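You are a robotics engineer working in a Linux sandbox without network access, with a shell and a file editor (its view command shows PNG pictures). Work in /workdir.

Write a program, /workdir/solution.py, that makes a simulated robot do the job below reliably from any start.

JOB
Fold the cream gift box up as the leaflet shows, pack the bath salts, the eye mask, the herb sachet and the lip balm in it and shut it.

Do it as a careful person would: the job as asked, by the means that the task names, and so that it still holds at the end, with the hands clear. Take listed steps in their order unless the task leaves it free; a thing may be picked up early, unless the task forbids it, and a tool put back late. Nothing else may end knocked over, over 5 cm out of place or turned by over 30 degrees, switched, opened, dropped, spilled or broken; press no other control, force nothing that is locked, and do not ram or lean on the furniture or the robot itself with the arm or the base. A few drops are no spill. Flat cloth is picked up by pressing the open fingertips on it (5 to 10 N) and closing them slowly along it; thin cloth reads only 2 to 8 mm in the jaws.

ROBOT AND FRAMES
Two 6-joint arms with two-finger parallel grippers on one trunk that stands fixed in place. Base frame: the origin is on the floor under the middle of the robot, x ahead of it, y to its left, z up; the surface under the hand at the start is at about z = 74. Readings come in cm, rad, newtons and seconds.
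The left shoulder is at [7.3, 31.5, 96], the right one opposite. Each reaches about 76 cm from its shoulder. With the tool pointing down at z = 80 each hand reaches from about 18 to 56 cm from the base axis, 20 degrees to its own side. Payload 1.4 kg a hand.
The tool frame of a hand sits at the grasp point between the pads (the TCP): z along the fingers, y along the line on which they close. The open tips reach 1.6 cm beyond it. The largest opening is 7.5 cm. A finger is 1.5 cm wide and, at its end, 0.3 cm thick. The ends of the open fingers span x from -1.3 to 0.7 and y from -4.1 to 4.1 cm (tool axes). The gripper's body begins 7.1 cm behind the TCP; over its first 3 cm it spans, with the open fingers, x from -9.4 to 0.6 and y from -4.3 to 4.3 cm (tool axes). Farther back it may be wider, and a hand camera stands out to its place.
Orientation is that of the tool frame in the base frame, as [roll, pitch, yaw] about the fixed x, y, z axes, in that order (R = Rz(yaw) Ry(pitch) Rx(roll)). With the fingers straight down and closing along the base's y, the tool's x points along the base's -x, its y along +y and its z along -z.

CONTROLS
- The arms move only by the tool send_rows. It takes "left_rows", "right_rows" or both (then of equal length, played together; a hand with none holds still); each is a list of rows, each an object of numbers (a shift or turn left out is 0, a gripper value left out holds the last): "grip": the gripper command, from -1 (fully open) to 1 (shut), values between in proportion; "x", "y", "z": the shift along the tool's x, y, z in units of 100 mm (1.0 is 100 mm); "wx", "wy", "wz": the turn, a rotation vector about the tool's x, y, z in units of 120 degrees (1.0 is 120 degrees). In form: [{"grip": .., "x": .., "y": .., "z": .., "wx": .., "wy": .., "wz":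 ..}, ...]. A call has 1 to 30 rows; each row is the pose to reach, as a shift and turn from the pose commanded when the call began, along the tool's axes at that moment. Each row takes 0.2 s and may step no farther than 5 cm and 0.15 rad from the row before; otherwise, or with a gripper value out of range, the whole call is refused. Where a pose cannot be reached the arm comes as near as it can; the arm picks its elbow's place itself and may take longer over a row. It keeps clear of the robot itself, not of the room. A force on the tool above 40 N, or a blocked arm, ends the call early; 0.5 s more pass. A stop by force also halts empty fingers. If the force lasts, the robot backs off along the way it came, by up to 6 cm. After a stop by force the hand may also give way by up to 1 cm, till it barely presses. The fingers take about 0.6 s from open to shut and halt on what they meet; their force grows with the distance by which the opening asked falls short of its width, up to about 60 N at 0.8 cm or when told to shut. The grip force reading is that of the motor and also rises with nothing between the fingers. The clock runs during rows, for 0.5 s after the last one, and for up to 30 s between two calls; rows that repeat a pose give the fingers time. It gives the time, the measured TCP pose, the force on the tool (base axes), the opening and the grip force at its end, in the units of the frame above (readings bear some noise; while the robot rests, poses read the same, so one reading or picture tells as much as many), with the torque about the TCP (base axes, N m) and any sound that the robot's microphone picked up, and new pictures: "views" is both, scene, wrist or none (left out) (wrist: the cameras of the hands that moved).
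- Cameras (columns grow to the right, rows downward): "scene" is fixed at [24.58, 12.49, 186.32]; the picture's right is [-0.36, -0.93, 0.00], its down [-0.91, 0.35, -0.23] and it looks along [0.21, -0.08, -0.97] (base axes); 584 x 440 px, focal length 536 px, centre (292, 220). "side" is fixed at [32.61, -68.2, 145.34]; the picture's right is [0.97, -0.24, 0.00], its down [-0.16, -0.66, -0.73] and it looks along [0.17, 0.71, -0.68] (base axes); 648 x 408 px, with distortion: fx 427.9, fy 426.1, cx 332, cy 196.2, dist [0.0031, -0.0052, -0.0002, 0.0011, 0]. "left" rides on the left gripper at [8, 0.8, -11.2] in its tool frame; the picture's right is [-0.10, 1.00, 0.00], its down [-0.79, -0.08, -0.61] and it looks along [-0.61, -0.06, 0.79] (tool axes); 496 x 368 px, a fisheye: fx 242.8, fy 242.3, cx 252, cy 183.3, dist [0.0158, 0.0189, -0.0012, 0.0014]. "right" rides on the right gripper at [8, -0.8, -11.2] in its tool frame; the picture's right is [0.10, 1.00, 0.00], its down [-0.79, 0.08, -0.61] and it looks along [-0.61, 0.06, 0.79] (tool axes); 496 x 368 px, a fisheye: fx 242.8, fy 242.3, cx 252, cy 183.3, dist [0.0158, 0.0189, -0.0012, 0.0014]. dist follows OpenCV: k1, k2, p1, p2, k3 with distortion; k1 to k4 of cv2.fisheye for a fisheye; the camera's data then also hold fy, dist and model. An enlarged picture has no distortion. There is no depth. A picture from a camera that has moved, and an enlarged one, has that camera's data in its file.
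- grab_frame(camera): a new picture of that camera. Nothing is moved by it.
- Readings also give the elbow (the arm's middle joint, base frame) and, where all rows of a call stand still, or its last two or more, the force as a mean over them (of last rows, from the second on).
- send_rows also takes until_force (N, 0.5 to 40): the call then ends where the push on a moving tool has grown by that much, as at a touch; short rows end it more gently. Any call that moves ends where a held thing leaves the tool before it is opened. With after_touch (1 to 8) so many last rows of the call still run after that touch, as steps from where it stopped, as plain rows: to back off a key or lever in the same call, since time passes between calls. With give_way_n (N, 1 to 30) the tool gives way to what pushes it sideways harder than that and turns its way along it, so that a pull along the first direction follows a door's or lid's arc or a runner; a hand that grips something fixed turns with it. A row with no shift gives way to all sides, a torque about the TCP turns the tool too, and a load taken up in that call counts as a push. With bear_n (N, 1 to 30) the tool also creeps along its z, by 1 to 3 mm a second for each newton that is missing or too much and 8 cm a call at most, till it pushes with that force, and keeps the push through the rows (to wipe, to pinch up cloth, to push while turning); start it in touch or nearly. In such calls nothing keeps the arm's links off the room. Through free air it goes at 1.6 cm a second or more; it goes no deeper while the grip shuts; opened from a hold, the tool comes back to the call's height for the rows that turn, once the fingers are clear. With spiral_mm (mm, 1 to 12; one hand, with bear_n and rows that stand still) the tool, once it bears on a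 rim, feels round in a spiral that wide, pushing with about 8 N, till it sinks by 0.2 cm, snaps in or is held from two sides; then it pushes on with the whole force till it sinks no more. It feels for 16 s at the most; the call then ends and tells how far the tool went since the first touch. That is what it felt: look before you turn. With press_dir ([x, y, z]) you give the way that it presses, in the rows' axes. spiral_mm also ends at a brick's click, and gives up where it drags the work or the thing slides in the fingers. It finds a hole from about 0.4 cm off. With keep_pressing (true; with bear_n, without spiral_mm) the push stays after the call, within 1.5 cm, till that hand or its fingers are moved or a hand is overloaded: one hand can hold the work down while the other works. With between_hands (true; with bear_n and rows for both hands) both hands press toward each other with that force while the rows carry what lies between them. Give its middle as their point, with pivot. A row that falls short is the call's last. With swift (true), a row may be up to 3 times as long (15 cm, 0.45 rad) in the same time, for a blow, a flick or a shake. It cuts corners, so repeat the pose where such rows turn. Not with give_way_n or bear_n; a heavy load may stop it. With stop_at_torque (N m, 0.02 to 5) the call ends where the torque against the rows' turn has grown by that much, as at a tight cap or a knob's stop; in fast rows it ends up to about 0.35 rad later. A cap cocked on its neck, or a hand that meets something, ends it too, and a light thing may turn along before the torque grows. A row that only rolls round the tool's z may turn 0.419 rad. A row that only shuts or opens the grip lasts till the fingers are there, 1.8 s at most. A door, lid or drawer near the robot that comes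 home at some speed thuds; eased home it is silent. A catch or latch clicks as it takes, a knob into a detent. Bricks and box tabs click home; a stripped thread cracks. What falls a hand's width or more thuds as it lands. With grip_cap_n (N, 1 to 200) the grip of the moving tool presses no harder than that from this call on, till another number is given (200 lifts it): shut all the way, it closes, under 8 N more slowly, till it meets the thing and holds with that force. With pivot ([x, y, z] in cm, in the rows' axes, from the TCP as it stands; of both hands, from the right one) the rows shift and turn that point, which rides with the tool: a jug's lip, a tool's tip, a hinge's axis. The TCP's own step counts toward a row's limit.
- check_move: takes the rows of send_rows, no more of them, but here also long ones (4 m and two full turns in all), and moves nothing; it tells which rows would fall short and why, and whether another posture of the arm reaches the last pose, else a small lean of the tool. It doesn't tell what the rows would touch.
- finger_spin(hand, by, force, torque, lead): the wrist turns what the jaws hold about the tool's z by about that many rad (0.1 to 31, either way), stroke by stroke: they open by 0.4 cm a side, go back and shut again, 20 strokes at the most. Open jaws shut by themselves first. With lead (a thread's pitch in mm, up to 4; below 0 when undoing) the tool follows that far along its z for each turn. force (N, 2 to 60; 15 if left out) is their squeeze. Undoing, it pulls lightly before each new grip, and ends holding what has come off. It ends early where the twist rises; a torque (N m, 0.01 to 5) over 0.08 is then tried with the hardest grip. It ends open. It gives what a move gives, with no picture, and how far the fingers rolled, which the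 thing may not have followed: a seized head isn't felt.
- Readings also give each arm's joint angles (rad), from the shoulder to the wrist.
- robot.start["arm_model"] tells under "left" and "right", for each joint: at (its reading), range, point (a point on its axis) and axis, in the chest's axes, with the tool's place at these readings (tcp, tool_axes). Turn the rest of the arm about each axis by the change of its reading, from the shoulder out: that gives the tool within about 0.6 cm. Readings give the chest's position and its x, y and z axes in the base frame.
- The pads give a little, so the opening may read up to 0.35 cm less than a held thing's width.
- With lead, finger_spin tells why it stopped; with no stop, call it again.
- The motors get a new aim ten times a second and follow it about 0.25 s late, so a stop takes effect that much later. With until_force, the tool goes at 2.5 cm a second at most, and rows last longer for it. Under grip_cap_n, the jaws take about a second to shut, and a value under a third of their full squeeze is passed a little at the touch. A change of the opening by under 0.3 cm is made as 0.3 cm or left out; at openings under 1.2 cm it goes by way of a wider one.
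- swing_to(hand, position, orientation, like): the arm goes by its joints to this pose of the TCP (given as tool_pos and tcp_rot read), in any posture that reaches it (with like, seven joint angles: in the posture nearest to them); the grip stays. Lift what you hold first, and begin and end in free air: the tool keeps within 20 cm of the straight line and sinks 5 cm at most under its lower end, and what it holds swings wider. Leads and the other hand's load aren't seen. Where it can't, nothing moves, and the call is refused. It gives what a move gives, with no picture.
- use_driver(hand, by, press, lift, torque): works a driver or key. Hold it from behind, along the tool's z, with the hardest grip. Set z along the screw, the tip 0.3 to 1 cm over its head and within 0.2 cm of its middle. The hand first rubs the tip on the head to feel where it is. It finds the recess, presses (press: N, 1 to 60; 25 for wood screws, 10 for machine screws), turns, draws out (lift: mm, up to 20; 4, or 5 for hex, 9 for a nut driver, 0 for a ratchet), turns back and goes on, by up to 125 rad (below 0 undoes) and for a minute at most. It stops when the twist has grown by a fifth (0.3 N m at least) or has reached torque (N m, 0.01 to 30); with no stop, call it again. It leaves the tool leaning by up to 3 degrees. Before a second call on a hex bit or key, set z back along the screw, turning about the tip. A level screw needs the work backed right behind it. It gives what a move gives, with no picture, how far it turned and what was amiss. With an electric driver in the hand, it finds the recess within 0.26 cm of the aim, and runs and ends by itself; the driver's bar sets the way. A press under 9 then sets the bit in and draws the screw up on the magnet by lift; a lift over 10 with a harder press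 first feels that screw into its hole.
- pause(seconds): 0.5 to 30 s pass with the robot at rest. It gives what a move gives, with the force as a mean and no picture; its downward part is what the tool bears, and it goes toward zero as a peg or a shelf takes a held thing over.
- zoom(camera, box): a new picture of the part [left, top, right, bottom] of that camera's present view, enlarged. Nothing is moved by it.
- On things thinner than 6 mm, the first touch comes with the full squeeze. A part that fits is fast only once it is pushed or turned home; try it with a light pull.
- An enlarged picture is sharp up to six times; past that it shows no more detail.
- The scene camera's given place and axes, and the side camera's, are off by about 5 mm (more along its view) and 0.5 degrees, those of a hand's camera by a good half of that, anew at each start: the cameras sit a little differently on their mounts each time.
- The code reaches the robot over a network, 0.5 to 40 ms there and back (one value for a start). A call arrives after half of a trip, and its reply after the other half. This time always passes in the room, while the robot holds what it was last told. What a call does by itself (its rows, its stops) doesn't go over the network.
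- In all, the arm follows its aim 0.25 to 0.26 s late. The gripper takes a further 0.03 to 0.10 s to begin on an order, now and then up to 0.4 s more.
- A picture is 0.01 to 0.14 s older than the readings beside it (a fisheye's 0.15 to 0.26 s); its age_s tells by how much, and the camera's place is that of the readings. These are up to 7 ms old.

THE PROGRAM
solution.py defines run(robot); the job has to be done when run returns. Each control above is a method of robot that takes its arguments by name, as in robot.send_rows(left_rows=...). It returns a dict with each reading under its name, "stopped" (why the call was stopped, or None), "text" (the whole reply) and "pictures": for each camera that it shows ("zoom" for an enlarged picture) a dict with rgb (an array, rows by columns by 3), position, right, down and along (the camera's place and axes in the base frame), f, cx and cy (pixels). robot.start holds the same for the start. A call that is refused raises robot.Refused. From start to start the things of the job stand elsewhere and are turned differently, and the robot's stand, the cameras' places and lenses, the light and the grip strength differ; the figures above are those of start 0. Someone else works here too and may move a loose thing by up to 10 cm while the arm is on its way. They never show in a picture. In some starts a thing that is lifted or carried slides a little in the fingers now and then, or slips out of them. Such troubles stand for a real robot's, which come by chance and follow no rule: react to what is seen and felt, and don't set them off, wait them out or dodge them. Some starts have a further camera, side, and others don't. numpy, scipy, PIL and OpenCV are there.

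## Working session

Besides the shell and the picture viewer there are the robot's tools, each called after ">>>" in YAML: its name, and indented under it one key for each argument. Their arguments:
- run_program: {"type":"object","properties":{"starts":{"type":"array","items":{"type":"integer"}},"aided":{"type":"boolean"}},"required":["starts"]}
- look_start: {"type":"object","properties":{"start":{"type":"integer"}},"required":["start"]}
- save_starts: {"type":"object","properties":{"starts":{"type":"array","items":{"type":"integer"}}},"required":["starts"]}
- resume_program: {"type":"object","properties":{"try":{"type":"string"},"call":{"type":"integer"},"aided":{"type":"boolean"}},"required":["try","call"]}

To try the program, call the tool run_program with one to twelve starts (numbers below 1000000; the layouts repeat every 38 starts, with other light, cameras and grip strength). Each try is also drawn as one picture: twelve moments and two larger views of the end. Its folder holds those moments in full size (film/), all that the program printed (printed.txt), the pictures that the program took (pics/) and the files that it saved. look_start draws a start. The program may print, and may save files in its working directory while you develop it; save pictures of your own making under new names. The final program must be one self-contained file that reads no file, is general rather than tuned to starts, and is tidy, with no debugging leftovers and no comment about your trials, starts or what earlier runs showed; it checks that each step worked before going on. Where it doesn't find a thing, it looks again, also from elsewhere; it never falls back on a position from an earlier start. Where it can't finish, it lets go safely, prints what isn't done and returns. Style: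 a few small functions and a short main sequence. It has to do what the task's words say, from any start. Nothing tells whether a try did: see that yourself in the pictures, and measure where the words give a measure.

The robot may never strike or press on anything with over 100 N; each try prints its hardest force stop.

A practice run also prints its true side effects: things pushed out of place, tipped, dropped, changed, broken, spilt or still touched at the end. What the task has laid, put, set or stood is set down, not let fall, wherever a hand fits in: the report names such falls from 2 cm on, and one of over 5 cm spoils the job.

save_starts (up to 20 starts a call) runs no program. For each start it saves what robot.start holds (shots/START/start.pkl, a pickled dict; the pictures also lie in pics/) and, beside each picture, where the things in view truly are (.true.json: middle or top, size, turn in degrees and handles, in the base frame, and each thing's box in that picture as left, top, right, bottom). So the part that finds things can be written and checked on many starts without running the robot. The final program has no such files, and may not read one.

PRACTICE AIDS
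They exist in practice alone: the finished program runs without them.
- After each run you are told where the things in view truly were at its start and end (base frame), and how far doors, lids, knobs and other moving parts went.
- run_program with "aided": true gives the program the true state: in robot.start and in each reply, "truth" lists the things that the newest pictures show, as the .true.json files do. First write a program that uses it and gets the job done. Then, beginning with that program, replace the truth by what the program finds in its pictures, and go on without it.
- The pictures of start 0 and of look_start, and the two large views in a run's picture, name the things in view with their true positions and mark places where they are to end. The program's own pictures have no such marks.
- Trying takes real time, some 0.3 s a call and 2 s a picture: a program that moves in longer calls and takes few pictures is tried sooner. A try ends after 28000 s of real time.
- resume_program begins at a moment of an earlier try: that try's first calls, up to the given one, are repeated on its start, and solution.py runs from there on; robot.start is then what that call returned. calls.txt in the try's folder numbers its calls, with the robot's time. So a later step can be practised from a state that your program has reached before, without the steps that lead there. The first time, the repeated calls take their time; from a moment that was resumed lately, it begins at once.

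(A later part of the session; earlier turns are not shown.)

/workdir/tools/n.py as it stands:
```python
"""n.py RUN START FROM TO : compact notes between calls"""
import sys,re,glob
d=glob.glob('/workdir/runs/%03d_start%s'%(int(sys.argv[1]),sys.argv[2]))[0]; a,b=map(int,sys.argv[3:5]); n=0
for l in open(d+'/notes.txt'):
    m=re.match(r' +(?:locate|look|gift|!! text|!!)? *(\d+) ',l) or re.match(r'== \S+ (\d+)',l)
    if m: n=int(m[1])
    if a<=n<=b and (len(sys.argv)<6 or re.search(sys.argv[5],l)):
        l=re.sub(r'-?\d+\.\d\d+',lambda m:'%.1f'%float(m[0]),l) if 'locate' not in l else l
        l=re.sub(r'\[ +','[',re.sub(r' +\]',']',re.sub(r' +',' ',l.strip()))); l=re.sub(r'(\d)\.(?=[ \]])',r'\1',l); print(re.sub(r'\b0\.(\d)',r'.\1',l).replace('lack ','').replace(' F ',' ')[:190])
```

```bash
cd /workdir && cat src/pack.py
```

```text
# ---------------------------------------------------------------- packing

BERTHS = list(product((-3.7, 3.7), (-2.8, 3.1)))
INSIDE = np.array([[-8.5, -7.05], [8.5, 7.4]])
SPARE = 2.6         # the jaws open by so much more than a gift's width
THINNEST = 1.3      # jaws that are closer hold no gift
CARRY_HEIGHT = TABLE + 9.0
GRASPS = [((pitch / 35) ** 2 + (roll / 8) ** 2, (camera, pitch, roll))
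          for camera, pitch, roll in product((1, -1), (0, 15, 30, 42, -15), (0, 9, -9))]


def grasp(camera, pitch, roll):
    """The hand's pose in a gift's own frame, with the jaws across its width."""
    R = turn(UP, 90 - 90 * camera) @ turn([1, 0, 0], roll) @ turn([0, 1, 0], pitch) @ frame(-UP, [1, 0, 0])
    return rigid(R, R @ [0.5, 0, 0.5])


def berth_pose(name, berth, way, pitch, roll):
    """A gift in the box; it may be set down on one edge first."""
    R = turn(UP, way) @ turn([1, 0, 0], roll) @ turn([0, 1, 0], pitch)
    return rigid(R, [*berth, CARD + np.abs(R[2]) @ GIFTS[name].size / 2])


def reach_cost(work, arm, pose, width):
    """For fingers that go down among the gifts."""
    if joint_margin(arm.hand, pose) < 0.06:
        return np.inf
    return awkward(work, arm.hand, joints_for(arm.hand, shifted(pose, 3.5 * UP)), width, work.panels({}))[0]


def plan_packing(work, name, berth):
    """The cost, the arm, its grasp and the gift's pose in the box."""
    width, options = GIFTS[name].size[1], []
    for arm, (cost, option) in product(work.arms, GRASPS):
        cost += reach_cost(work, arm, placed(work.gifts[name]) @ grasp(*option), OPEN)
        options += [(cost + (pitch / 10) ** 2 + (roll / 15) ** 2, (arm, grasp(*option), berth_pose(name, berth, way, pitch, roll)))
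                    for way, pitch, roll in product((0, 180), (0, -10, 10), (0, -12, 12)) if cost < UNFIT]

    def cost(option, budget):
        pose = option[2] @ option[1]
        return stroke_cost(work, option[0], [Step(pose, width + 1, {}), Step(shifted(pose, 7 * UP), width + 1, {})], ("floor",))[0]

    best, lowest = cheapest(options, cost)
    return (lowest, *(best or (None,) * 3))


def next_gift(work, names):
    """The plan for the first of these gifts; the berths are shared out so that the others get in, too."""
    free = [berth for berth in BERTHS if berth not in work.packed.values()]
    plans = {pair: plan_packing(work, *pair) for pair in product(names, free)}
    berths = min(permutations(free), key=lambda berths: sum(min(plans[pair][0], 20 + 10 * (pair[0] == names[0])) for pair in zip(names, berths)))
    return (*plans[names[0], berths[0]], names[0], berths[0])


def finger_room(gifts, pose, opening):
    """The least gap between the fingertips and the gifts, seen from above."""
    tips = carry(pose, plane((0.6, -0.6, -1.8), np.array([-1, 1]) * (opening / 2 + 0.2), 0).reshape(-1, 3))
    return min((np.abs(carry(inverse(placed(place)), tips)) - np.divide(GIFTS[name].size, 2))[:, :2].max(1).min()
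               for name, place in gifts.items())


def roomiest(gifts, pose, width):
    """That gap at its best, and how far the hand shifts along its jaws for it; a neighbour may lie close."""
    rooms = {aside: finger_room(gifts, pose @ rigid(np.eye(3), [0, aside, 0]), min(width + SPARE, OPEN)) for aside in np.linspace(-1.1, 1.1, 23)}
    aside = max(rooms, key=lambda aside: min(rooms[aside], 1.0) - abs(aside) / 100)
    return rooms[aside], aside


def handy(work, name):
    room, _ = roomiest(work.gifts, placed(work.gifts[name]) @ grasp(1, 0, 0), GIFTS[name].size[1])
    return room > 0.3 and grasp_cost(work, work.gifts[name]) < 2.5


def grasp_cost(work, place):
    return min(cost + reach_cost(work, arm, placed(place) @ grasp(*option), OPEN) for arm, (cost, option) in product(work.arms, GRASPS))


def plan_fetching(work, name):
    """The cost, where on the board a far or hemmed-in gift is best put, the arm and its grasp. That may be by the ends, or askew."""
    def crowded(place):
        return sum(5 * max(0.0, 7 - np.linalg.norm((other - place)[:2])) for other in work.gifts.values() if other is not here)

    def cost(option, budget):
        reach = max(reach_cost(work, option[0], placed(place) @ option[1], OPEN) for place in (here, there))
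        return reach if reach > budget else reach + penalty(roomiest(work.gifts, placed(here) @ option[1], option[2])[0], 0.2, 0.6)

    here = work.gifts[name]
    there = min((np.array([*carry(work.board, [0, y, 0])[:2], *here[2:]]) for y in range(-11, 12, 2)),
                key=lambda place: grasp_cost(work, place) + crowded(place) + abs(np.linalg.norm(place - here) - 6) / 8)
    options = product(work.arms, (90, 0, 12, -12, 24, -24), (1, -1), (15, 30, 42, 51, 58, 64, -20, -33), (0, 7, -7), (0, 1, -1))
    best, lowest = cheapest([((pitch / 35) ** 2 + (roll / 8) ** 2 + abs(aside) + (skew / 20) ** 2 * (skew < 90),
                              (arm, rigid(turn(UP, skew), [0, 0, 0.1]) @ shifted(grasp(camera, pitch, roll), [aside, 0, 0]), GIFTS[name].size[skew < 90]))
                             for arm, skew, camera, pitch, roll, aside in options], cost)
    return (lowest, name, there, *(best or (None,) * 3))


def draw_nearer(work, names):
    cost, name, there, arm, held, width = min((plan_fetching(work, name) for name in names), key=lambda plan: plan[0])
    if cost > UNFIT:
        raise Trouble(f"the {name} is out of reach")
    if pick(work, arm, name, held, width):
        set_down(work, arm, placed(there) @ held, 3.5)
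        work.gifts[name] = there
        see_gift(work, hand_view(work, arm), name)


def come_over(work, arm, name, held, width):
    """Brings the open hand over a gift, following it if it has been moved. Tells whether it is there."""
    park(work, arm.partner)
    for _ in range(3):
        if reach_cost(work, arm, placed(work.gifts[name]) @ held, OPEN) > UNFIT:
            break
        travel(work, arm, shifted(placed(work.gifts[name]) @ held, 3.5 * UP), min(width + SPARE, OPEN))
        view = hand_view(work, arm)
        if see_gift(work, view, name) < 1.5:
            see_gifts(work, view, [other for other, place in work.gifts.items() if 0 < np.linalg.norm((place - work.gifts[name])[:2]) < 10])
            return True
    return False


def close_on(arm, width, squeeze):
    """Fingertips that bear on the board don't close, so the hand eases off it. Tells whether the jaws hold that width."""
    for ease in (0, 1, 1):
        arm.press(ease * UP)
        arm.grip(0, hold=4, squeeze=squeeze)
        if arm.width < width + 0.6:
            return arm.width > THINNEST
    return False


def pick(work, arm, name, held, width):
    """Takes a gift up, unless a finger lands on something. Tells whether it is in the hand."""
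    if not come_over(work, arm, name, held, width):
        return False
    pose = placed(work.gifts[name]) @ held
    pose = pose @ rigid(np.eye(3), [0, roomiest(work.gifts, pose, width)[1], 0])
    arm.move(shifted(pose, 2.5 * UP), pace=1.0)
    arm.settle(0.12)
    arm.move(pose, pace=0.6)
    gripped = arm.lack[2] > -0.9
    if gripped:
        arm.settle(0.25)
        gripped = close_on(arm, width, GIFTS[name].squeeze)
        if not gripped:
            arm.grip(min(arm.width + 1.0, OPEN))
    work.carried = (arm, pose) if gripped else None
    arm.shift(3.5 * UP, pace=1.2)
    return still_held(work, arm)


def still_held(work, arm):
    if arm.width < THINNEST:
        work.carried = None
    return bool(work.carried)


def put_in(work, arm, name, held, target):
    """Carries a gift into the box, following the box if it has been moved."""
    with suppress(Trouble):
        arm.move(arm.goal @ rigid(np.eye(3), (CARRY_HEIGHT - arm.goal[2, 3]) / arm.goal[2, 2] * UP), pace=1.5)
    for _ in range(3):
        travel(work, arm, at_height(work.belief.box @ target @ held, CARRY_HEIGHT))
        view = hand_view(work, arm)
        if not still_held(work, arm):
            return
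        if locate(work, [box_view(work), view]) < 2:
            return set_down(work, arm, work.belief.box @ target @ find_in_hand(view, name, held), 7.5)
    raise Trouble("the box doesn't stay in its place")


def pack_gift(work, arm, held, target, name):
    if pick(work, arm, name, held, GIFTS[name].size[1]):
        put_in(work, arm, name, held, target)
        view = hand_view(work, arm)
        locate(work, [box_view(work), view])
        see_gift(work, view, name)
        if room_beside(work, name) < -0.5:
            seek_gifts(work, [name])


def room_beside(work, name):
    """The least gap between a gift and the box's walls; negative if it isn't within them."""
    corners = carry(inverse(work.belief.box) @ placed(work.gifts[name]), CORNERS * GIFTS[name].size)[:, :2]
    return min((corners - INSIDE[0]).min(), (INSIDE[1] - corners).min())


def pack(work):
    let_go(work)
    for attempt in range(14):
        left = [name for name in GIFTS if name not in work.packed]
        near = [name for name in left if handy(work, name)]
        if not left:
            return
        if not near:
            draw_nearer(work, left)
            continue
        arm, held, target, name, berth = with_room(work, FOR_PACKING, lambda: next_gift(work, near))
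        pack_gift(work, arm, held, target, name)
        if room_beside(work, name) > -0.5:
            work.packed[name] = berth
    raise Trouble("the gifts don't get into the box")


# ---------------------------------------------------------------- shutting

FRONT = ("front", "top", "inner", "front ear+", "front ear-")
BACK = ("back", "lid", "flap", "back ear+", "back ear-")
AJAR, NEARLY_SHUT, SHUT = 68, 82, 95    # the lid's angle while its flap is bent in, once that is behind the front wall, at the end
TUCKED = 113        # bent so far, the flap passes behind the front wall
SPRUNG_OPEN = {"back": 48, "lid": 48, "flap": 62}
LID_DOWN = {"back": 88, "lid": 94, "flap": 86}


def lowering_steps(now, spot, pitch, camera):
    """Shut fingers push on the lid close to the hinge: the wings clear the ears only once the back wall is upright.
    A lid that lies too low for that is first raised by its far end."""
    slope, steps = now["back"] + now["lid"], []
    stops = [(now["back"], now["lid"], min(slope - 120, -25), 2.9, 0)]
    if slope < 56:
        stops = [(now["back"], now["lid"], -56, 13.5, 0), (32, 30, -56, 12, 0.5), (38, 34, -50, 2.2, 2)]
    stops += [(back, max(lid, now["lid"]), roll, 2.9, load) for back, lid, roll, load in
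              ((58, 42, -32, 3.5), (91, 50, -25, 5), (91, 56, -25, 5.3)) if back > min(now["back"] + 10, 80)]
    for back, lid, roll, lever, load in stages(*stops, by=4):
        angles = {"back": back, "lid": lid}
        panel = folded(angles)["lid"]
        steps.append(Step(rigid(rolled(roll, pitch, camera), carry(panel, [spot, 12.8 + lever, -0.05])), 0.0, angles, panel[:3, :3], load))
    return [steps[0]._replace(pose=shifted(steps[0].pose, steps[0].axes @ [0, 2, -2])), *steps]


def behind_wall(spot, pitch, camera):
    return rigid(rolled(-28, pitch, camera), [spot, 8.2, 3.7])


def before_wall(spot, pitch, camera):
    return rigid(rolled(32, pitch, camera), [spot, -8.1, 3.3])


def astride(lid, flap, lever, load, spot, pitch, camera):
    """Open jaws over the lid's edge: one fingertip lies on the lid, the other where the tuck flap is at that angle,
    so far from its crease. The jaws stay too far apart to pinch the lid."""
    panels, square = folded({"back": 87, "lid": lid, "flap": flap}), {"back": 87, "lid": lid, "flap": 90}
    upper = carry(panels["lid"], [spot, min(21.6 + 0.9 * lever, 24.2), 0])
    lower = carry(panels["flap"], [spot, 27.6 + lever, 0])
    _, y, z = upper - lower
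    pose = rigid(rolled(np.degrees(np.arctan2(z, y)), pitch, camera), (upper + lower) / 2)
    return Step(pose, np.hypot(y, z), square, folded(square)["flap"][:3, :3], load)


def choose_tucking(work, arm, steps=(), others=()):
    def cost(option, budget):
        keys = [astride(*row, *option) for row in ((AJAR, 32, 4.2, 0), (NEARLY_SHUT, TUCKED, 2.9, 4), (SHUT, 12, 3.6, 0))]
        keys += [Step(before_wall(*option), 0.0, {}), Step(shifted(keys[0].pose, [0, 2.5, 4.5]), OPEN, {})]
        return stroke_cost(work, arm, keys, ("flap", "lid", *FRONT), others)[0]

    across = steps[0].pose[0, 3] if steps else 0
    return cheapest([((pitch / (22 if pitch * camera > 0 else 16)) ** 2 + abs(spot - across) / 3, (spot, pitch, camera))
                     for spot, pitch, camera in product((0, -2, 2), (0, -12, 12, -24, 24), (1, -1))], cost)


def plan_shutting(work):
    """The cost, the arm that raises the lid, its option, and that of the other one."""
    def keys(option):
        steps = lowering_steps(work.belief.angles, *option)
        return [*steps[:2], *steps[::-3], Step(behind_wall(*option), 0.0, {"back": 87, "lid": AJAR})]

    options = [((pitch / 25) ** 2 + abs(spot) / 5, (spot, pitch, camera)) for spot, pitch, camera in product((0, -2, 2), (0, 12, -12, 24, -24), (1, -1))]
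    return share_out(work, options, keys, BACK, choose_tucking)


def swing_lid_over(work, arm, option, stop):
    """The other hand stands before the front wall: till the lid can be pressed downward, the box would slide off."""
    stand_back(work, arm)
    travel(work, arm.partner, work.belief.box @ shifted(stop, [0, -1.8, 0]), 0)
    aim(work, arm.partner)
    arm.partner.move(work.belief.box @ stop, pace=0.4)
    travel(work, arm, work.belief.box @ lowering_steps(work.belief.angles, *option)[0].pose, 0)
    aim(work, arm)
    work.expected = dict(SPRUNG_OPEN)
    if not sweep(work, arm, lowering_steps(work.belief.angles, *option), stuck=2.0):
        raise Trouble("the lid catches on the walls")
    arm.follow([arm.wanted] * 3, push=work.turned([0, -1.5, -6]))


def take_lid_over(work, arm, option, stop):
    """The hand from the front wall comes round onto the lid, and the other one goes behind the back wall."""
    hold = astride(AJAR, 32, 4.2, 0, *option)
    arm.shift(work.turned([0, -3.5, 1]), pace=1.2)
    arm.move(*[work.belief.box @ shifted(hold.pose, [0, *by]) for by in ((-5.5, 0.5), (-3, 6.5), (2.5, 5.5))], pace=1.5)
    arm.grip(hold.width, hold=1)
    arm.move(*[work.belief.box @ shifted(hold.pose, [0, *by]) for by in ((2.5, 4), (1, 2), (0, 0))], pace=0.6, push=-1.0 * UP)
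    work.note(arm, hold, arm.force)
    arm.partner.move(*[work.belief.box @ shifted(stop, [0, *by]) for by in ((0, 4), (2, 2.5), (2, 0))], pace=0.6)
    for name in ("back", "lid"):
        work.belief.assume(name, hold.angles[name], 2.0)
    aim(work, arm)
    arm.partner.move(work.belief.box @ stop, pace=0.4, push=work.turned([0, -1, 0]))


def tuck_in(work, arm, option):
    """The jaws bend the tuck flap in, take it down behind the front wall and let it spring against that.
    Tells whether it went in."""
    rest, deep = work.belief.angles["flap"], TUCKED + 6 * work.caution
    rows = stages((AJAR, rest - 24, 2.9, 0), (AJAR, rest, 2.9, 0), (AJAR, deep - 15, 2.9, 3.8), (AJAR, deep, 2.9, 4), by=13)
    sweep(work, arm, [astride(*row, *option) for row in rows + stages(rows[-1], (NEARLY_SHUT, deep, 2.9, 3.5), by=4)])
    tucked = arm.lack[2] > -1.1
    lid = NEARLY_SHUT if tucked else AJAR
    sweep(work, arm, [astride(lid, *row, *option)._replace(squeeze=-3) for row in ((95, 2.0, 1), (60, 1.0, 0), (15, 0.6, 0), (3, 3.6, 0))])
    return tucked


def press_lid(work, arm, option):
    """Presses the lid down, and gives its crease time to settle. Tells by the hand's height whether it has gone home."""
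    home = astride(SHUT, 12, 3.6, 0, *option)
    for force in (6, 10, 14):
        arm.move(work.belief.box @ home.pose, pace=0.5, push=-force * UP, hold=2)
        work.note(arm, home, arm.force)
        sunk = arm.lack[2] > -0.3 - force / 28
        if sunk:
            break
    work.robot.pause(seconds=2 * CREEP)
    arm.press(0 * UP)
    arm.shift(4 * UP, pace=0.7)
    return sunk


def lid_is_down(work):
    """Whether the box has a shut one's outline, and its lid hides the gifts."""
    withdraw(work)
    view, belief = box_view(work), work.belief
    before = belief.x.copy(), belief.P.copy()
    for name, angle in LID_DOWN.items():
        belief.assume(name, angle, 1.0)
    belief.doubt("box", [1.0, 1.0, 0, 0.04])
    lid = plane(np.arange(-6, 6.1, 0.5), np.arange(-5, 6.1, 0.5), 5.0)
    if locate(work, [view], 0.7) < 5 and view.at(view.cream, carry(belief.box, lid)).mean() > 0.7:
        work.expected = {}
        return True
    (belief.x, belief.P), work.expected = before, dict(SPRUNG_OPEN)
    return False


def shut(work):
    square_ears(work)
    arm, raising, tucking = with_room(work, FOR_SHUTTING, partial(plan_shutting, work))
    swing_lid_over(work, arm, raising, before_wall(*tucking))
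    take_lid_over(work, arm.partner, tucking, behind_wall(*raising))
    with suppress(Trouble):
        if tuck_in(work, arm.partner, tucking):
            press_lid(work, arm.partner, tucking)
    if not lid_is_down(work):
        raise Trouble("the tuck flap doesn't get behind the front wall")


def press_home(work):
    if work.belief.angles["lid"] < NEARLY_SHUT:
        shut(work)
    option, cost, arm = min(((*choose_tucking(work, arm), arm) for arm in work.arms), key=lambda plan: plan[1])
    if cost > UNFIT:
        raise Trouble("no hand reaches the lid")
    travel(work, arm, work.belief.box @ astride(AJAR, 25, 3.8, 0, *option).pose, OPEN)
    aim(work, arm)
    if not (press_lid(work, arm, option) and lid_is_down(work)):
        raise Trouble("the lid doesn't go home")
```

```bash
cd /workdir && cat runs/127_start388/printed.txt | head -60; python3 tools/n.py 127 388 602 1003 | cut -c1-200 | head -150
```

```text
== survey 0 t=0
== ready 29 t=55
Taking it up again: the hands find no room for it
== sides 212 t=385
== ears 323 t=617
== up 392 t=761
== front 493 t=933
== back 529 t=1002
== lid 602 t=1160
== check 602 t=1160
Taking it up again: the gifts don't get into the box
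Taking it up again: the gifts don't get into the box
== pack 1003 t=1664
== shut 1081 t=1782
== home 1093 t=1810
locate 602 [.98, .96] moved .0 right [.01 -.03 -.02] off .7 -.5 -1.2
locate 602 [.98, .96] moved .0 right [-0 -0 -.01] off .7 -.5 -1.2
look 602 expected b=18 lid=27 flap=59 | off .7 -.5 -1.2 b=16(14) flap=62(59) lid=25(27)
== lid 602 t=1160
== real 1674 cpu 235 [41.8 -9.1 138.8] off .7 -.5 -1.2 | f=90 top=81 s+=89 fE+=90 inner=98 s-=89 fE-=90 b=14 bE+=88 bE-=82 flap=59 lid=27 wing+=84 wing-=89
== check 602 t=1160
== real 1674 cpu 235 [41.8 -9.1 138.8] off .7 -.5 -1.2 | f=90 top=81 s+=89 fE+=90 inner=98 s-=89 fE-=90 b=14 bE+=88 bE-=82 flap=59 lid=27 wing+=84 wing-=89
gift 606 bath salts left [.7 .9] [1.1 -1.1 .0 -1.2]
gift 606 eye mask left [.7 .9] [1.2 -1.2 -.1 -1.8]
room bath salts -44.7 [14.2 -48.8 2.3] true [13.8 -49.3 2.2] 0
gift 612 bath salts left [.7 .9] [1.2 -1.4 .1 -1.4]
gift 612 eye mask left [.7 .9] [1 -1.5 -.1 -1.8]
room bath salts -44.6 [14.0 -48.7 2.4] true [13.8 -49.3 2.2] 0
gift 620 bath salts left [.7 .9] [1.2 -1.1 .2 -1.3]
gift 620 eye mask left [.7 .9] [1.1 -1.2 .1 -1.8]
room bath salts -44.7 [14.2 -48.8 2.5] true [13.8 -49.3 2.2] 0
gift 625 bath salts left [.8 .9] [1.2 -1.0 .1 -1.1]
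gift 625 eye mask left [.8 .9] [1.1 -1.1 .1 -2.0]
room bath salts -44.8 [14.2 -48.9 2.5] true [13.8 -49.3 2.2] 0
gift 631 bath salts left [.8 .9] [1.2 -1.3 .4 -1.2]
gift 631 eye mask left [.8 .9] [1.2 -1.4 .2 -1.3]
room bath salts -44.6 [14.0 -48.8 2.7] true [13.8 -49.3 2.2] 0
gift 639 bath salts left [.8 .9] [1.2 -1.2 .3 -.8]
gift 639 eye mask left [.8 .9] [1.1 -1.2 .2 -1.5]
room bath salts -44.7 [14.1 -48.8 2.6] true [13.8 -49.3 2.2] 0
gift 647 bath salts left [.8 .8] [1.1 -1.0 .1 -1.3]
gift 647 eye mask left [.8 .9] [1.0 -1.1 -0 -1.7]
room bath salts -44.7 [14.3 -48.9 2.4] true [13.8 -49.4 2.2] 0
gift 655 bath salts left [.8 .9] [.9 -1.0 -.0 -.9]
gift 655 eye mask left [.7 .9] [1.0 -1.2 -.1 -2.1]
room bath salts -44.7 [14.3 -48.8 2.3] true [13.8 -49.4 2.2] 0
gift 663 bath salts left [.7 .9] [.9 -1.3 -0 -2]
gift 663 eye mask left [.7 .9] [.9 -1.4 -.1 -1.5]
room bath salts -44.5 [14.2 -48.6 2.3] true [13.8 -49.4 2.2] 0
gift 671 bath salts left [.8 .9] [1.0 -1.1 .1 -1.4]
gift 671 eye mask left [.8 .9] [1.1 -1.1 .1 -1.7]
room bath salts -44.8 [14.2 -48.9 2.4] true [13.8 -49.4 2.2] 0
gift 679 bath salts left [.8 .9] [.8 -1.4 .1 -1.4]
gift 679 eye mask left [.8 .9] [.9 -1.4 .1 -2.4]
room bath salts -44.4 [14.2 -48.5 2.4] true [13.8 -49.4 2.2] 0
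gift 687 bath salts left [.8 .9] [1.0 -1.2 -.0 -1.4]
gift 687 eye mask left [.7 .9] [1.0 -1.3 -.0 -3.0]
room bath salts -44.6 [14.2 -48.7 2.3] true [13.8 -49.4 2.2] 0
gift 695 bath salts left [.7 .8] [.8 -1.4 -.1 -1.0]
gift 695 eye mask left [.7 .9] [.9 -1.4 -.1 -1.8]
room bath salts -44.4 [14.2 -48.5 2.2] true [13.8 -49.4 2.2] 0
gift 703 bath salts left [.7 .9] [.8 -.9 -.1 -.8]
gift 703 eye mask left [.7 .9] [.9 -1.1 -.2 -1.0]
room bath salts -44.7 [14.5 -48.8 2.2] true [13.8 -49.4 2.2] 0
Taking it up again: the gifts don't get into the box
locate 711 [.98] moved .0 off .7 -.5 -1.2
locate 714 [.98, .91] moved .0 left [.11 .13 -.1] off .8 -.5 -1.2
locate 716 [.98, .91] moved .0 left [.01 .01 -0] off .8 -.5 -1.2
look 716 expected | off .8 -.5 -1.2
gift 718 bath salts left [.7 .9] [1.2 -1.4 .3 -1.7]
gift 718 eye mask left [.7 .9] [1.1 -1.6 .1 -1.2]
room bath salts -44.5 [13.9 -48.6 2.6] true [13.8 -49.4 2.2] 0
gift 726 bath salts left [.8 .9] [1.0 -1.2 .2 -1.2]
gift 726 eye mask left [.8 .9] [1.0 -1.3 .1 -.7]
room bath salts -44.6 [14.2 -48.7 2.5] true [13.8 -49.4 2.2] 0
gift 731 bath salts left [.8 .9] [.9 -1.2 .0 -.7]
gift 731 eye mask left [.7 .9] [.9 -1.2 .1 -1.7]
room bath salts -44.5 [14.3 -48.7 2.4] true [13.8 -49.4 2.2] 0
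gift 739 bath salts left [.7 .9] [.9 -1.4 -.1 -1.1]
gift 739 eye mask left [.7 .9] [.9 -1.4 -.1 -1.5]
room bath salts -44.4 [14.2 -48.5 2.3] true [13.8 -49.4 2.2] 0
gift 747 bath salts left [.7 .9] [.9 -1.3 -.1 -1.1]
gift 747 eye mask left [.7 .9] [.9 -1.5 -.2 -.6]
room bath salts -44.4 [14.2 -48.5 2.2] true [13.8 -49.4 2.2] 0
gift 755 bath salts left [.7 .9] [.9 -1.4 .1 -1.4]
gift 755 eye mask left [.7 .8] [1.0 -1.4 .1 -1.6]
room bath salts -44.5 [14.2 -48.6 2.5] true [13.8 -49.4 2.2] 0
gift 763 bath salts left [.8 .9] [.8 -1.3 .1 -1.1]
gift 763 eye mask left [.8 .9] [.8 -1.3 .1 -2.2]
room bath salts -44.4 [14.3 -48.6 2.4] true [13.8 -49.4 2.2] 0
gift 771 bath salts left [.7 .9] [.9 -1.1 -.0 -1.4]
gift 771 eye mask left [.7 .9] [.9 -1.2 -.1 -.7]
room bath salts -44.6 [14.4 -48.7 2.3] true [13.8 -49.4 2.2] 0
gift 777 bath salts left [.8 .9] [.9 -1.1 .1 -.6]
gift 777 eye mask left [.7 .9] [.9 -1.2 .1 -1.7]
room bath salts -44.5 [14.3 -48.7 2.4] true [13.8 -49.4 2.2] 0
gift 785 bath salts left [.7 .8] [.9 -1.1 -0 -1.0]
gift 785 eye mask left [.7 .9] [1 -1.2 -.1 -1.3]
room bath salts -44.6 [14.3 -48.8 2.3] true [13.8 -49.4 2.2] 0
gift 793 bath salts left [.8 .9] [1.1 -1.4 .2 -1.4]
gift 793 eye mask left [.8 .9] [1.0 -1.6 .1 -1.6]
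room bath salts -44.5 [14.0 -48.6 2.5] true [13.8 -49.4 2.2] 0
gift 801 bath salts left [.8 .9] [1.1 -1.0 .3 -1.8]
gift 801 eye mask left [.8 .9] [1.1 -1.2 .2 -1.2]
room bath salts -44.8 [14.3 -48.9 2.7] true [13.8 -49.4 2.2] 0
gift 809 bath salts left [.8 .9] [1.1 -1.2 .4 -1.2]
gift 809 eye mask left [.8 .9] [1.1 -1.3 .3 -1.8]
room bath salts -44.7 [14.1 -48.8 2.7] true [13.8 -49.4 2.2] 0
gift 817 bath salts left [.8 .9] [1.0 -1.1 .3 -1.8]
gift 817 eye mask left [.8 .9] [1.1 -1.3 .2 -1.8]
room bath salts -44.7 [14.3 -48.8 2.7] true [13.8 -49.4 2.2] 0
Taking it up again: the gifts don't get into the box
locate 822 [.98] moved .0 off .8 -.5 -1.2
locate 825 [.99, .91] moved .0 left [.03 .06 .09] off .8 -.5 -1.2
locate 827 [.99, .91] moved .0 left [-0 .01 0] off .8 -.5 -1.2
look 827 expected | off .8 -.5 -1.2
gift 829 bath salts left [.8 .9] [1.2 -1.4 .3 -1.1]
gift 829 eye mask left [.8 .9] [1.1 -1.4 .3 -1.9]
room bath salts -44.6 [14.0 -48.7 2.7] true [13.8 -49.4 2.2] 0
gift 837 bath salts left [.8 .9] [1.2 -1.2 .4 -1.7]
gift 837 eye mask left [.8 .9] [1.2 -1.4 .2 -1.7]
room bath salts -44.8 [14.0 -48.9 2.7] true [13.8 -49.4 2.2] 0
gift 845 bath salts left [.8 .9] [1.1 -1.3 .3 -1.6]
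gift 845 eye mask left [.8 .9] [1.1 -1.3 .2 -1.4]
room bath salts -44.6 [14.1 -48.7 2.6] true [13.8 -49.4 2.2] 0
gift 853 bath salts left [.8 .9] [1.2 -1.2 .4 -1.8]
gift 853 eye mask left [.8 .9] [1.1 -1.4 .3 -2.4]
room bath salts -44.7 [14.1 -48.8 2.8] true [13.8 -49.4 2.2] 0
gift 861 bath salts left [.8 .9] [1.2 -1.4 .3 -2.0]
gift 861 eye mask left [.8 .9] [1.1 -1.4 .2 -.8]
room bath salts -44.6 [14.0 -48.7 2.6] true [13.8 -49.4 2.2] 0
gift 869 bath salts left [.8 .9] [1.0 -1.2 .2 -1.7]
gift 869 eye mask left [.8 .9] [.9 -1.2 .2 -1.9]
room bath salts -44.6 [14.3 -48.7 2.5] true [13.8 -49.4 2.2] 0
gift 877 bath salts left [.8 .9] [1.1 -1.4 .2 -1.5]
gift 877 eye mask left [.8 .9] [1.0 -1.4 .2 -1.2]
room bath salts -44.6 [14.0 -48.7 2.6] true [13.8 -49.4 2.2] 0
gift 885 bath salts left [.8 .9] [1.2 -1.4 .1 -1.4]
gift 885 eye mask left [.8 .9] [1.1 -1.4 .2 -1.5]
room bath salts -44.6 [13.9 -48.7 2.5] true [13.8 -49.4 2.2] 0
gift 893 bath salts left [.8 .9] [1.1 -1.3 .4 -1.7]
gift 893 eye mask left [.8 .9] [.8 -1.5 .3 -1.4]
locate 905 [.98, .8] moved .1 left [.21 .4 -.24] off .8 -.5 -1.1
in hand bath salts seen [-.1 .0 -.1] [.5 .1 -.8] planned [-.2 .1 -.7] [.5 .1 -.9] true [-.8 -.1 -.1] 12
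locate 919 [.99, .8] moved .1 left [.27 -.02 -.61] off .8 -.5 -1.3
gift 919 bath salts left [.8 .8] [.8 -.7 -.1 -1.7]
room bath salts 1.5 [-3.7 -3.3 1.3] true [-3.6 -3.4 1.3] 0
room bath salts 1.5 [-3.7 -3.3 1.3] true [-3.6 -3.4 1.3] 0
gift 921 eye mask left [.8 .6] [.9 -1.1 .1 -2.2]
gift 921 lip balm left [1.3 .9] [.9 -1 .1 -1.6]
locate 934 [.98, .98] moved .0 left [.02 .16 .03] off .8 -.5 -1.3
in hand eye mask seen [.5 0 -.6] [-.3 0 -1.0] planned [.3 0 -.6] [-.3 0 -1.0] true [-.7 -.4 -.6] 12
locate 948 [.99, .85] moved .3 left [.19 -.22 -.31] off .7 -.5 -1.1
gift 948 eye mask left [.5 .7] [2 -1.4 -.1 -1.4]
room eye mask 1.8 [2.4 -3.1 1.2] true [3.9 -3.0 1.2] 0
room eye mask 1.8 [2.4 -3.1 1.2] true [3.9 -3.0 1.2] 0
gift 950 herb sachet left [.6 .8] [1.1 -.3 -.4 -1.1]
gift 950 lip balm left [.9 .8] [.9 -.5 -.4 -.6]
locate 965 [.98, .78] moved .1 left [.07 -.1 .22] off .7 -.6 -1.0
in hand herb sachet seen [.4 0 -.7] [-.5 0 -.8] planned [.2 0 -.7] [-.5 0 -.9] true [-.2 -.1 -.2] 1
locate 977 [.99, .77] moved .1 left [.17 -.15 -.43] off .8 -.5 -1.0
gift 977 herb sachet left [.7 .8] [.7 -.7 0 -.9]
room herb sachet 1.4 [-3.9 3.1 1.3] true [-3.8 3.0 1.2] 0
room herb sachet 1.4 [-3.9 3.1 1.3] true [-3.8 3.0 1.2] 0
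gift 979 lip balm left [1.0 .8] [1.3 -.6 -.1 -1.3]
```

```bash
cd /workdir && cat src/arm.py; cat tools/grips.py; sed -n 600,660p runs/127_start388/calls.txt | cut -c1-220
```

```text
# ---------------------------------------------------------------- moving the soft arms

STIFFNESS = np.array([80.0, 80.0, 80.0, 20.0, 10.0, 10.0]) * 100      # N cm for a radian
FLEX = 0.08                                                           # unread give, as a share of the read one
DRAG_UP = np.array([5.0, 13.0, 12.0, 10.0, 9.0, 7.0]) / 1000          # how far a moving joint trails its aim
DRAG_DOWN = np.array([5.0, 20.0, 12.0, 12.0, 9.0, 7.0]) / 1000
OPEN = 7.5
FULL_SQUEEZE = 200


class Trouble(Exception):
    pass


def in_short_steps(last, steps):
    """The same aims and openings, with more in between where a row would be too long."""
    short = []
    for aim, width in steps:
        far, angle = apart(last, aim)
        n = int(max(far / 4.6, angle / 0.145)) + 1
        short, last = short + [(between(last, aim, k / n), width) for k in range(1, n + 1)], aim
    return short


class Arm:
    """Moves a hand through true poses, allowing for its joints' offsets, friction and softness."""

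    def __init__(self, robot, hand, belief):
        self.robot, self.hand, self.belief, self.partner, self.clicks = robot, hand, belief, None, 0
        self.read(robot.start)
        self.rest(self.read_pose)

    def read(self, reply):
        R = Rotation.from_euler("xyz", reply[self.hand + "_tcp_rot"]).as_matrix()
        self.read_pose = rigid(R, reply[self.hand + "_tool_pos"] + TIP * R[:, 2])
        self.width, self.force = reply[self.hand + "_width"], np.array(reply[self.hand + "_force"])
        self.clicks += reply.get("heard", "").count("click")

    def rest(self, aim):
        """Starts afresh from where the hand is."""
        self.aim, self.lead, self.push = aim, np.zeros(6), np.zeros(6)
        self.wanted = self.q

    def relax(self):
        """After a call that ended early the robot's aim isn't known; this sets it to where the hand is."""
        self.rest(self.read_pose)
        R = self.aim[:3, :3]
        with suppress(self.robot.Refused):
            self.read(self.robot.swing_to(hand=self.hand, position=(self.aim[:3, 3] - TIP * R[:, 2]).tolist(),
                                          orientation=Rotation.from_matrix(R).as_euler("xyz").tolist()))

    def resume(self, reply):
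        """A stop of the other arm has taken this one's push off, too."""
        self.read(reply)
        aim, self.aim = self.aim, self.read_pose
        if np.any(self.push):
            self.play([(between(self.aim, aim, part), None) for part in (0.4, 0.7, 1.0)])
        else:
            self.rest(self.aim)

    @property
    def q(self):
        q = joints_for(self.hand, self.read_pose)
        return q - FLEX * (joints_for(self.hand, self.aim) - q - self.lead)

    def true_pose(self, q):
        return forward(self.hand, q + self.belief[self.hand])[0]

    @property
    def pose(self):
        return self.true_pose(self.q)

    @property
    def goal(self):
        return self.true_pose(self.wanted)

    @property
    def lack(self):
        return self.goal[:3, 3] - self.pose[:3, 3]

    def joints(self, pose):
        return joints_for(self.hand, pose) - self.belief[self.hand]

    def line(self, *poses, pace=2.5):
        """Joint readings along straight lines through the poses, pace cm a row."""
        path, start = [], self.goal
        for pose in poses:
            far, angle = apart(start, pose)
            n = int(max(far / pace, angle / min(0.11, 0.07 * pace))) + 1
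            path += [self.joints(between(start, pose, k / n)) for k in range(1, n + 1)]
            start = pose
        return path

    def script(self, path, push=(0, 0, 0), width=None, hold=0):
        """Aims and openings that play a path while the push on the fingertips (N) goes over to the one given."""
        if np.any((path < JOINT_LOW - 0.03) | (path > JOINT_HIGH + 0.03)):
            raise Trouble(f"the {self.hand} arm can't reach that far")
        aims, pushes = [], np.linspace(self.push, np.pad(push, (0, 6 - len(push))), len(path) + 1)[1:]
        for q, force in zip(path, pushes):
            self.lead = np.clip(self.lead + 6 * (q - self.wanted), np.minimum(self.lead, -DRAG_DOWN),
                                np.maximum(self.lead, DRAG_UP))
            self.wanted, self.push = q, force
            q = q + self.lead + force @ jacobian(self.hand, q) * (1 + FLEX) / STIFFNESS
            aims.append(forward(self.hand, np.clip(q, JOINT_LOW + 0.01, JOINT_HIGH - 0.01))[0])
        widths = [None] * len(aims) if width is None else np.linspace(*np.resize(width, 2), len(aims) + 1)[1:]
        steps = list(zip(aims, widths))
        return steps + steps[-1:] * hold

    def row(self, aim, width):
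        to_tcp = rigid(np.eye(3), -TIP * UP)
        step = inverse(self.aim @ to_tcp) @ aim @ to_tcp
        numbers = [*step[:3, 3] / 10, *np.degrees(rotvec(step[:3, :3])) / 120]
        row = dict(zip(("x", "y", "z", "wx", "wy", "wz"), map(float, numbers)))
        return row if width is None else {**row, "grip": float(1 - 2 * width / OPEN)}

    def play(self, steps, **options):
        """Sends such a script. Where card that slides between the jaws has ended a call, the rest is sent anew."""
        slips = 0
        while steps:
            steps = in_short_steps(self.aim, steps)
            part, steps = steps[:30], steps[30:]
            reply = self.robot.send_rows(**{self.hand + "_rows": [self.row(*step) for step in part]}, **options)
            self.read(reply)
            why = reply["stopped"] or next((why for key, why in reply.items() if "out of reach" in key), None)
            if reply["stopped"]:
                self.partner.resume(reply)
            if not why:
                self.aim = part[-1][0]
            elif "left the tool" in why and slips < 5:
                done = re.search(r"row (\d+)", why)
                self.aim, steps, slips = self.read_pose, part[int(done[1]) - 1 if done else 0:] + steps, slips + 1
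            else:
                missed = np.linalg.norm(self.goal[:3, 3] - self.true_pose(joints_for(self.hand, self.read_pose))[:3, 3])
                self.relax()
                if missed > 1.5:
                    raise Trouble(f"a move was stopped: {why}")
                return

    def follow(self, path, push=(0, 0, 0), width=None, hold=0, squeeze=FULL_SQUEEZE):
        self.play(self.script(path, push, width, hold), **({} if width is None else {"grip_cap_n": squeeze}))

    def move(self, *poses, pace=2.5, **options):
        self.follow(self.line(*poses, pace=pace), **options)

    def shift(self, by, **options):
        self.move(shifted(self.goal, by), **options)

    def settle(self, within=0.1):
        """In free air: takes up what the hand still lacks of its goal."""
        for _ in range(3):
            if np.linalg.norm(self.lack) < within:
                break
            goal, self.wanted = self.wanted, self.q
            self.lead = np.clip(joints_for(self.hand, self.aim) - self.wanted, -2 * DRAG_DOWN, 2 * DRAG_UP)
            self.follow([goal])

    def grip(self, width, **options):
        self.follow([self.wanted], push=self.push, width=width, **options)

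    def press(self, force):
        """Pushes with that force (N) from where the fingertips are."""
        self.wanted, force = self.q, np.pad(force, (0, 6 - len(force)))
        self.lead = np.clip(6 * (force @ jacobian(self.hand, self.wanted)) / STIFFNESS, -DRAG_DOWN, DRAG_UP) * 0.5
        self.follow([self.wanted] * (2 + int(np.linalg.norm(force) / 3)), push=force)
"""grips.py RUNS... : each closing on a gift"""
import pickle,glob,sys,numpy as np
rows=[]
for run in sys.argv[1:]:
  for d in sorted(glob.glob('runs/%03d_*'%int(run))):
    try: L=[r for r in pickle.load(open(d+'/log.pkl','rb'))['log'] if 'left_width' in r]
    except Exception as e: continue
    T={}
    for i,r in enumerate(L[:-2]):
        T.update({t['name']:t for t in r.get('truth',[])})
        if not i: continue
        p,nx=L[i-1],L[i+1]
        for h in('left','right'):
            if r[h+'_finger_force']>2 and p[h+'_finger_force']<1 and r[h+'_width']>1.3 and r[h+'_width']<p[h+'_width']:
                P=np.array(r[h+'_tool_pos']); g=[n for n in T if 'box' not in n and 'board' not in n and 'centre' in T[n] and np.linalg.norm(np.array(T[n]['centre'])-P)<3.5]
                if g: rows.append((d[5:],r['n'],g[0],round(r['clock']-p['clock'],1),round(nx['clock']-r['clock'],1),p[h+'_width'],r[h+'_width'],nx[h+'_width'],r[h+'_finger_force'],nx[h+'_finger_force'],round(P[2],2)))
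import collections
for g in sorted({r[2] for r in rows}):
    R=[r for r in rows if r[2]==g]
    print(g,len(R),'time',np.percentile([r[3] for r in R],[0,50,100]),'force',np.percentile([r[9] for r in R],[0,10,50,90,100]))
    for r in R:
        if abs(r[6]-r[7])>0.08: print('   ',r)
600 1151.0 s zoom
601 1160.4 s send_rows
602 1160.4 s zoom
603 1166.5 s send_rows
604 1167.2 s send_rows
605 1172.5 s send_rows
606 1172.6 s grab_frame
607 1174.2 s send_rows
608 1174.9 s send_rows
609 1176.5 s send_rows
610 1177.7 s send_rows
611 1180.4 s send_rows
612 1180.4 s grab_frame
613 1181.8 s send_rows
614 1182.9 s send_rows
615 1183.6 s send_rows
616 1184.3 s send_rows
617 1185.8 s send_rows
618 1187.0 s send_rows
619 1189.8 s send_rows
620 1189.8 s grab_frame
621 1191.2 s send_rows
622 1192.7 s send_rows
623 1193.8 s send_rows
624 1196.6 s send_rows
625 1196.6 s grab_frame
626 1198.2 s send_rows
627 1199.0 s send_rows
628 1200.5 s send_rows
629 1201.6 s send_rows
630 1204.4 s send_rows
631 1204.4 s grab_frame
632 1205.8 s send_rows
633 1206.5 s send_rows
634 1207.2 s send_rows
635 1207.9 s send_rows
636 1209.5 s send_rows
637 1210.6 s send_rows
638 1213.4 s send_rows
639 1213.4 s grab_frame
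640 1215.0 s send_rows
641 1215.7 s send_rows
642 1216.5 s send_rows
643 1217.2 s send_rows
644 1218.7 s send_rows
645 1219.8 s send_rows
646 1222.6 s send_rows
647 1222.6 s grab_frame
648 1224.2 s send_rows
649 1224.9 s send_rows
650 1225.7 s send_rows
651 1226.6 s send_rows
652 1228.1 s send_rows
653 1229.2 s send_rows
654 1232.0 s send_rows
655 1232.0 s grab_frame
656 1233.6 s send_rows
657 1234.3 s send_rows
658 1235.0 s send_rows
659 1235.8 s send_rows
660 1237.3 s send_rows
```

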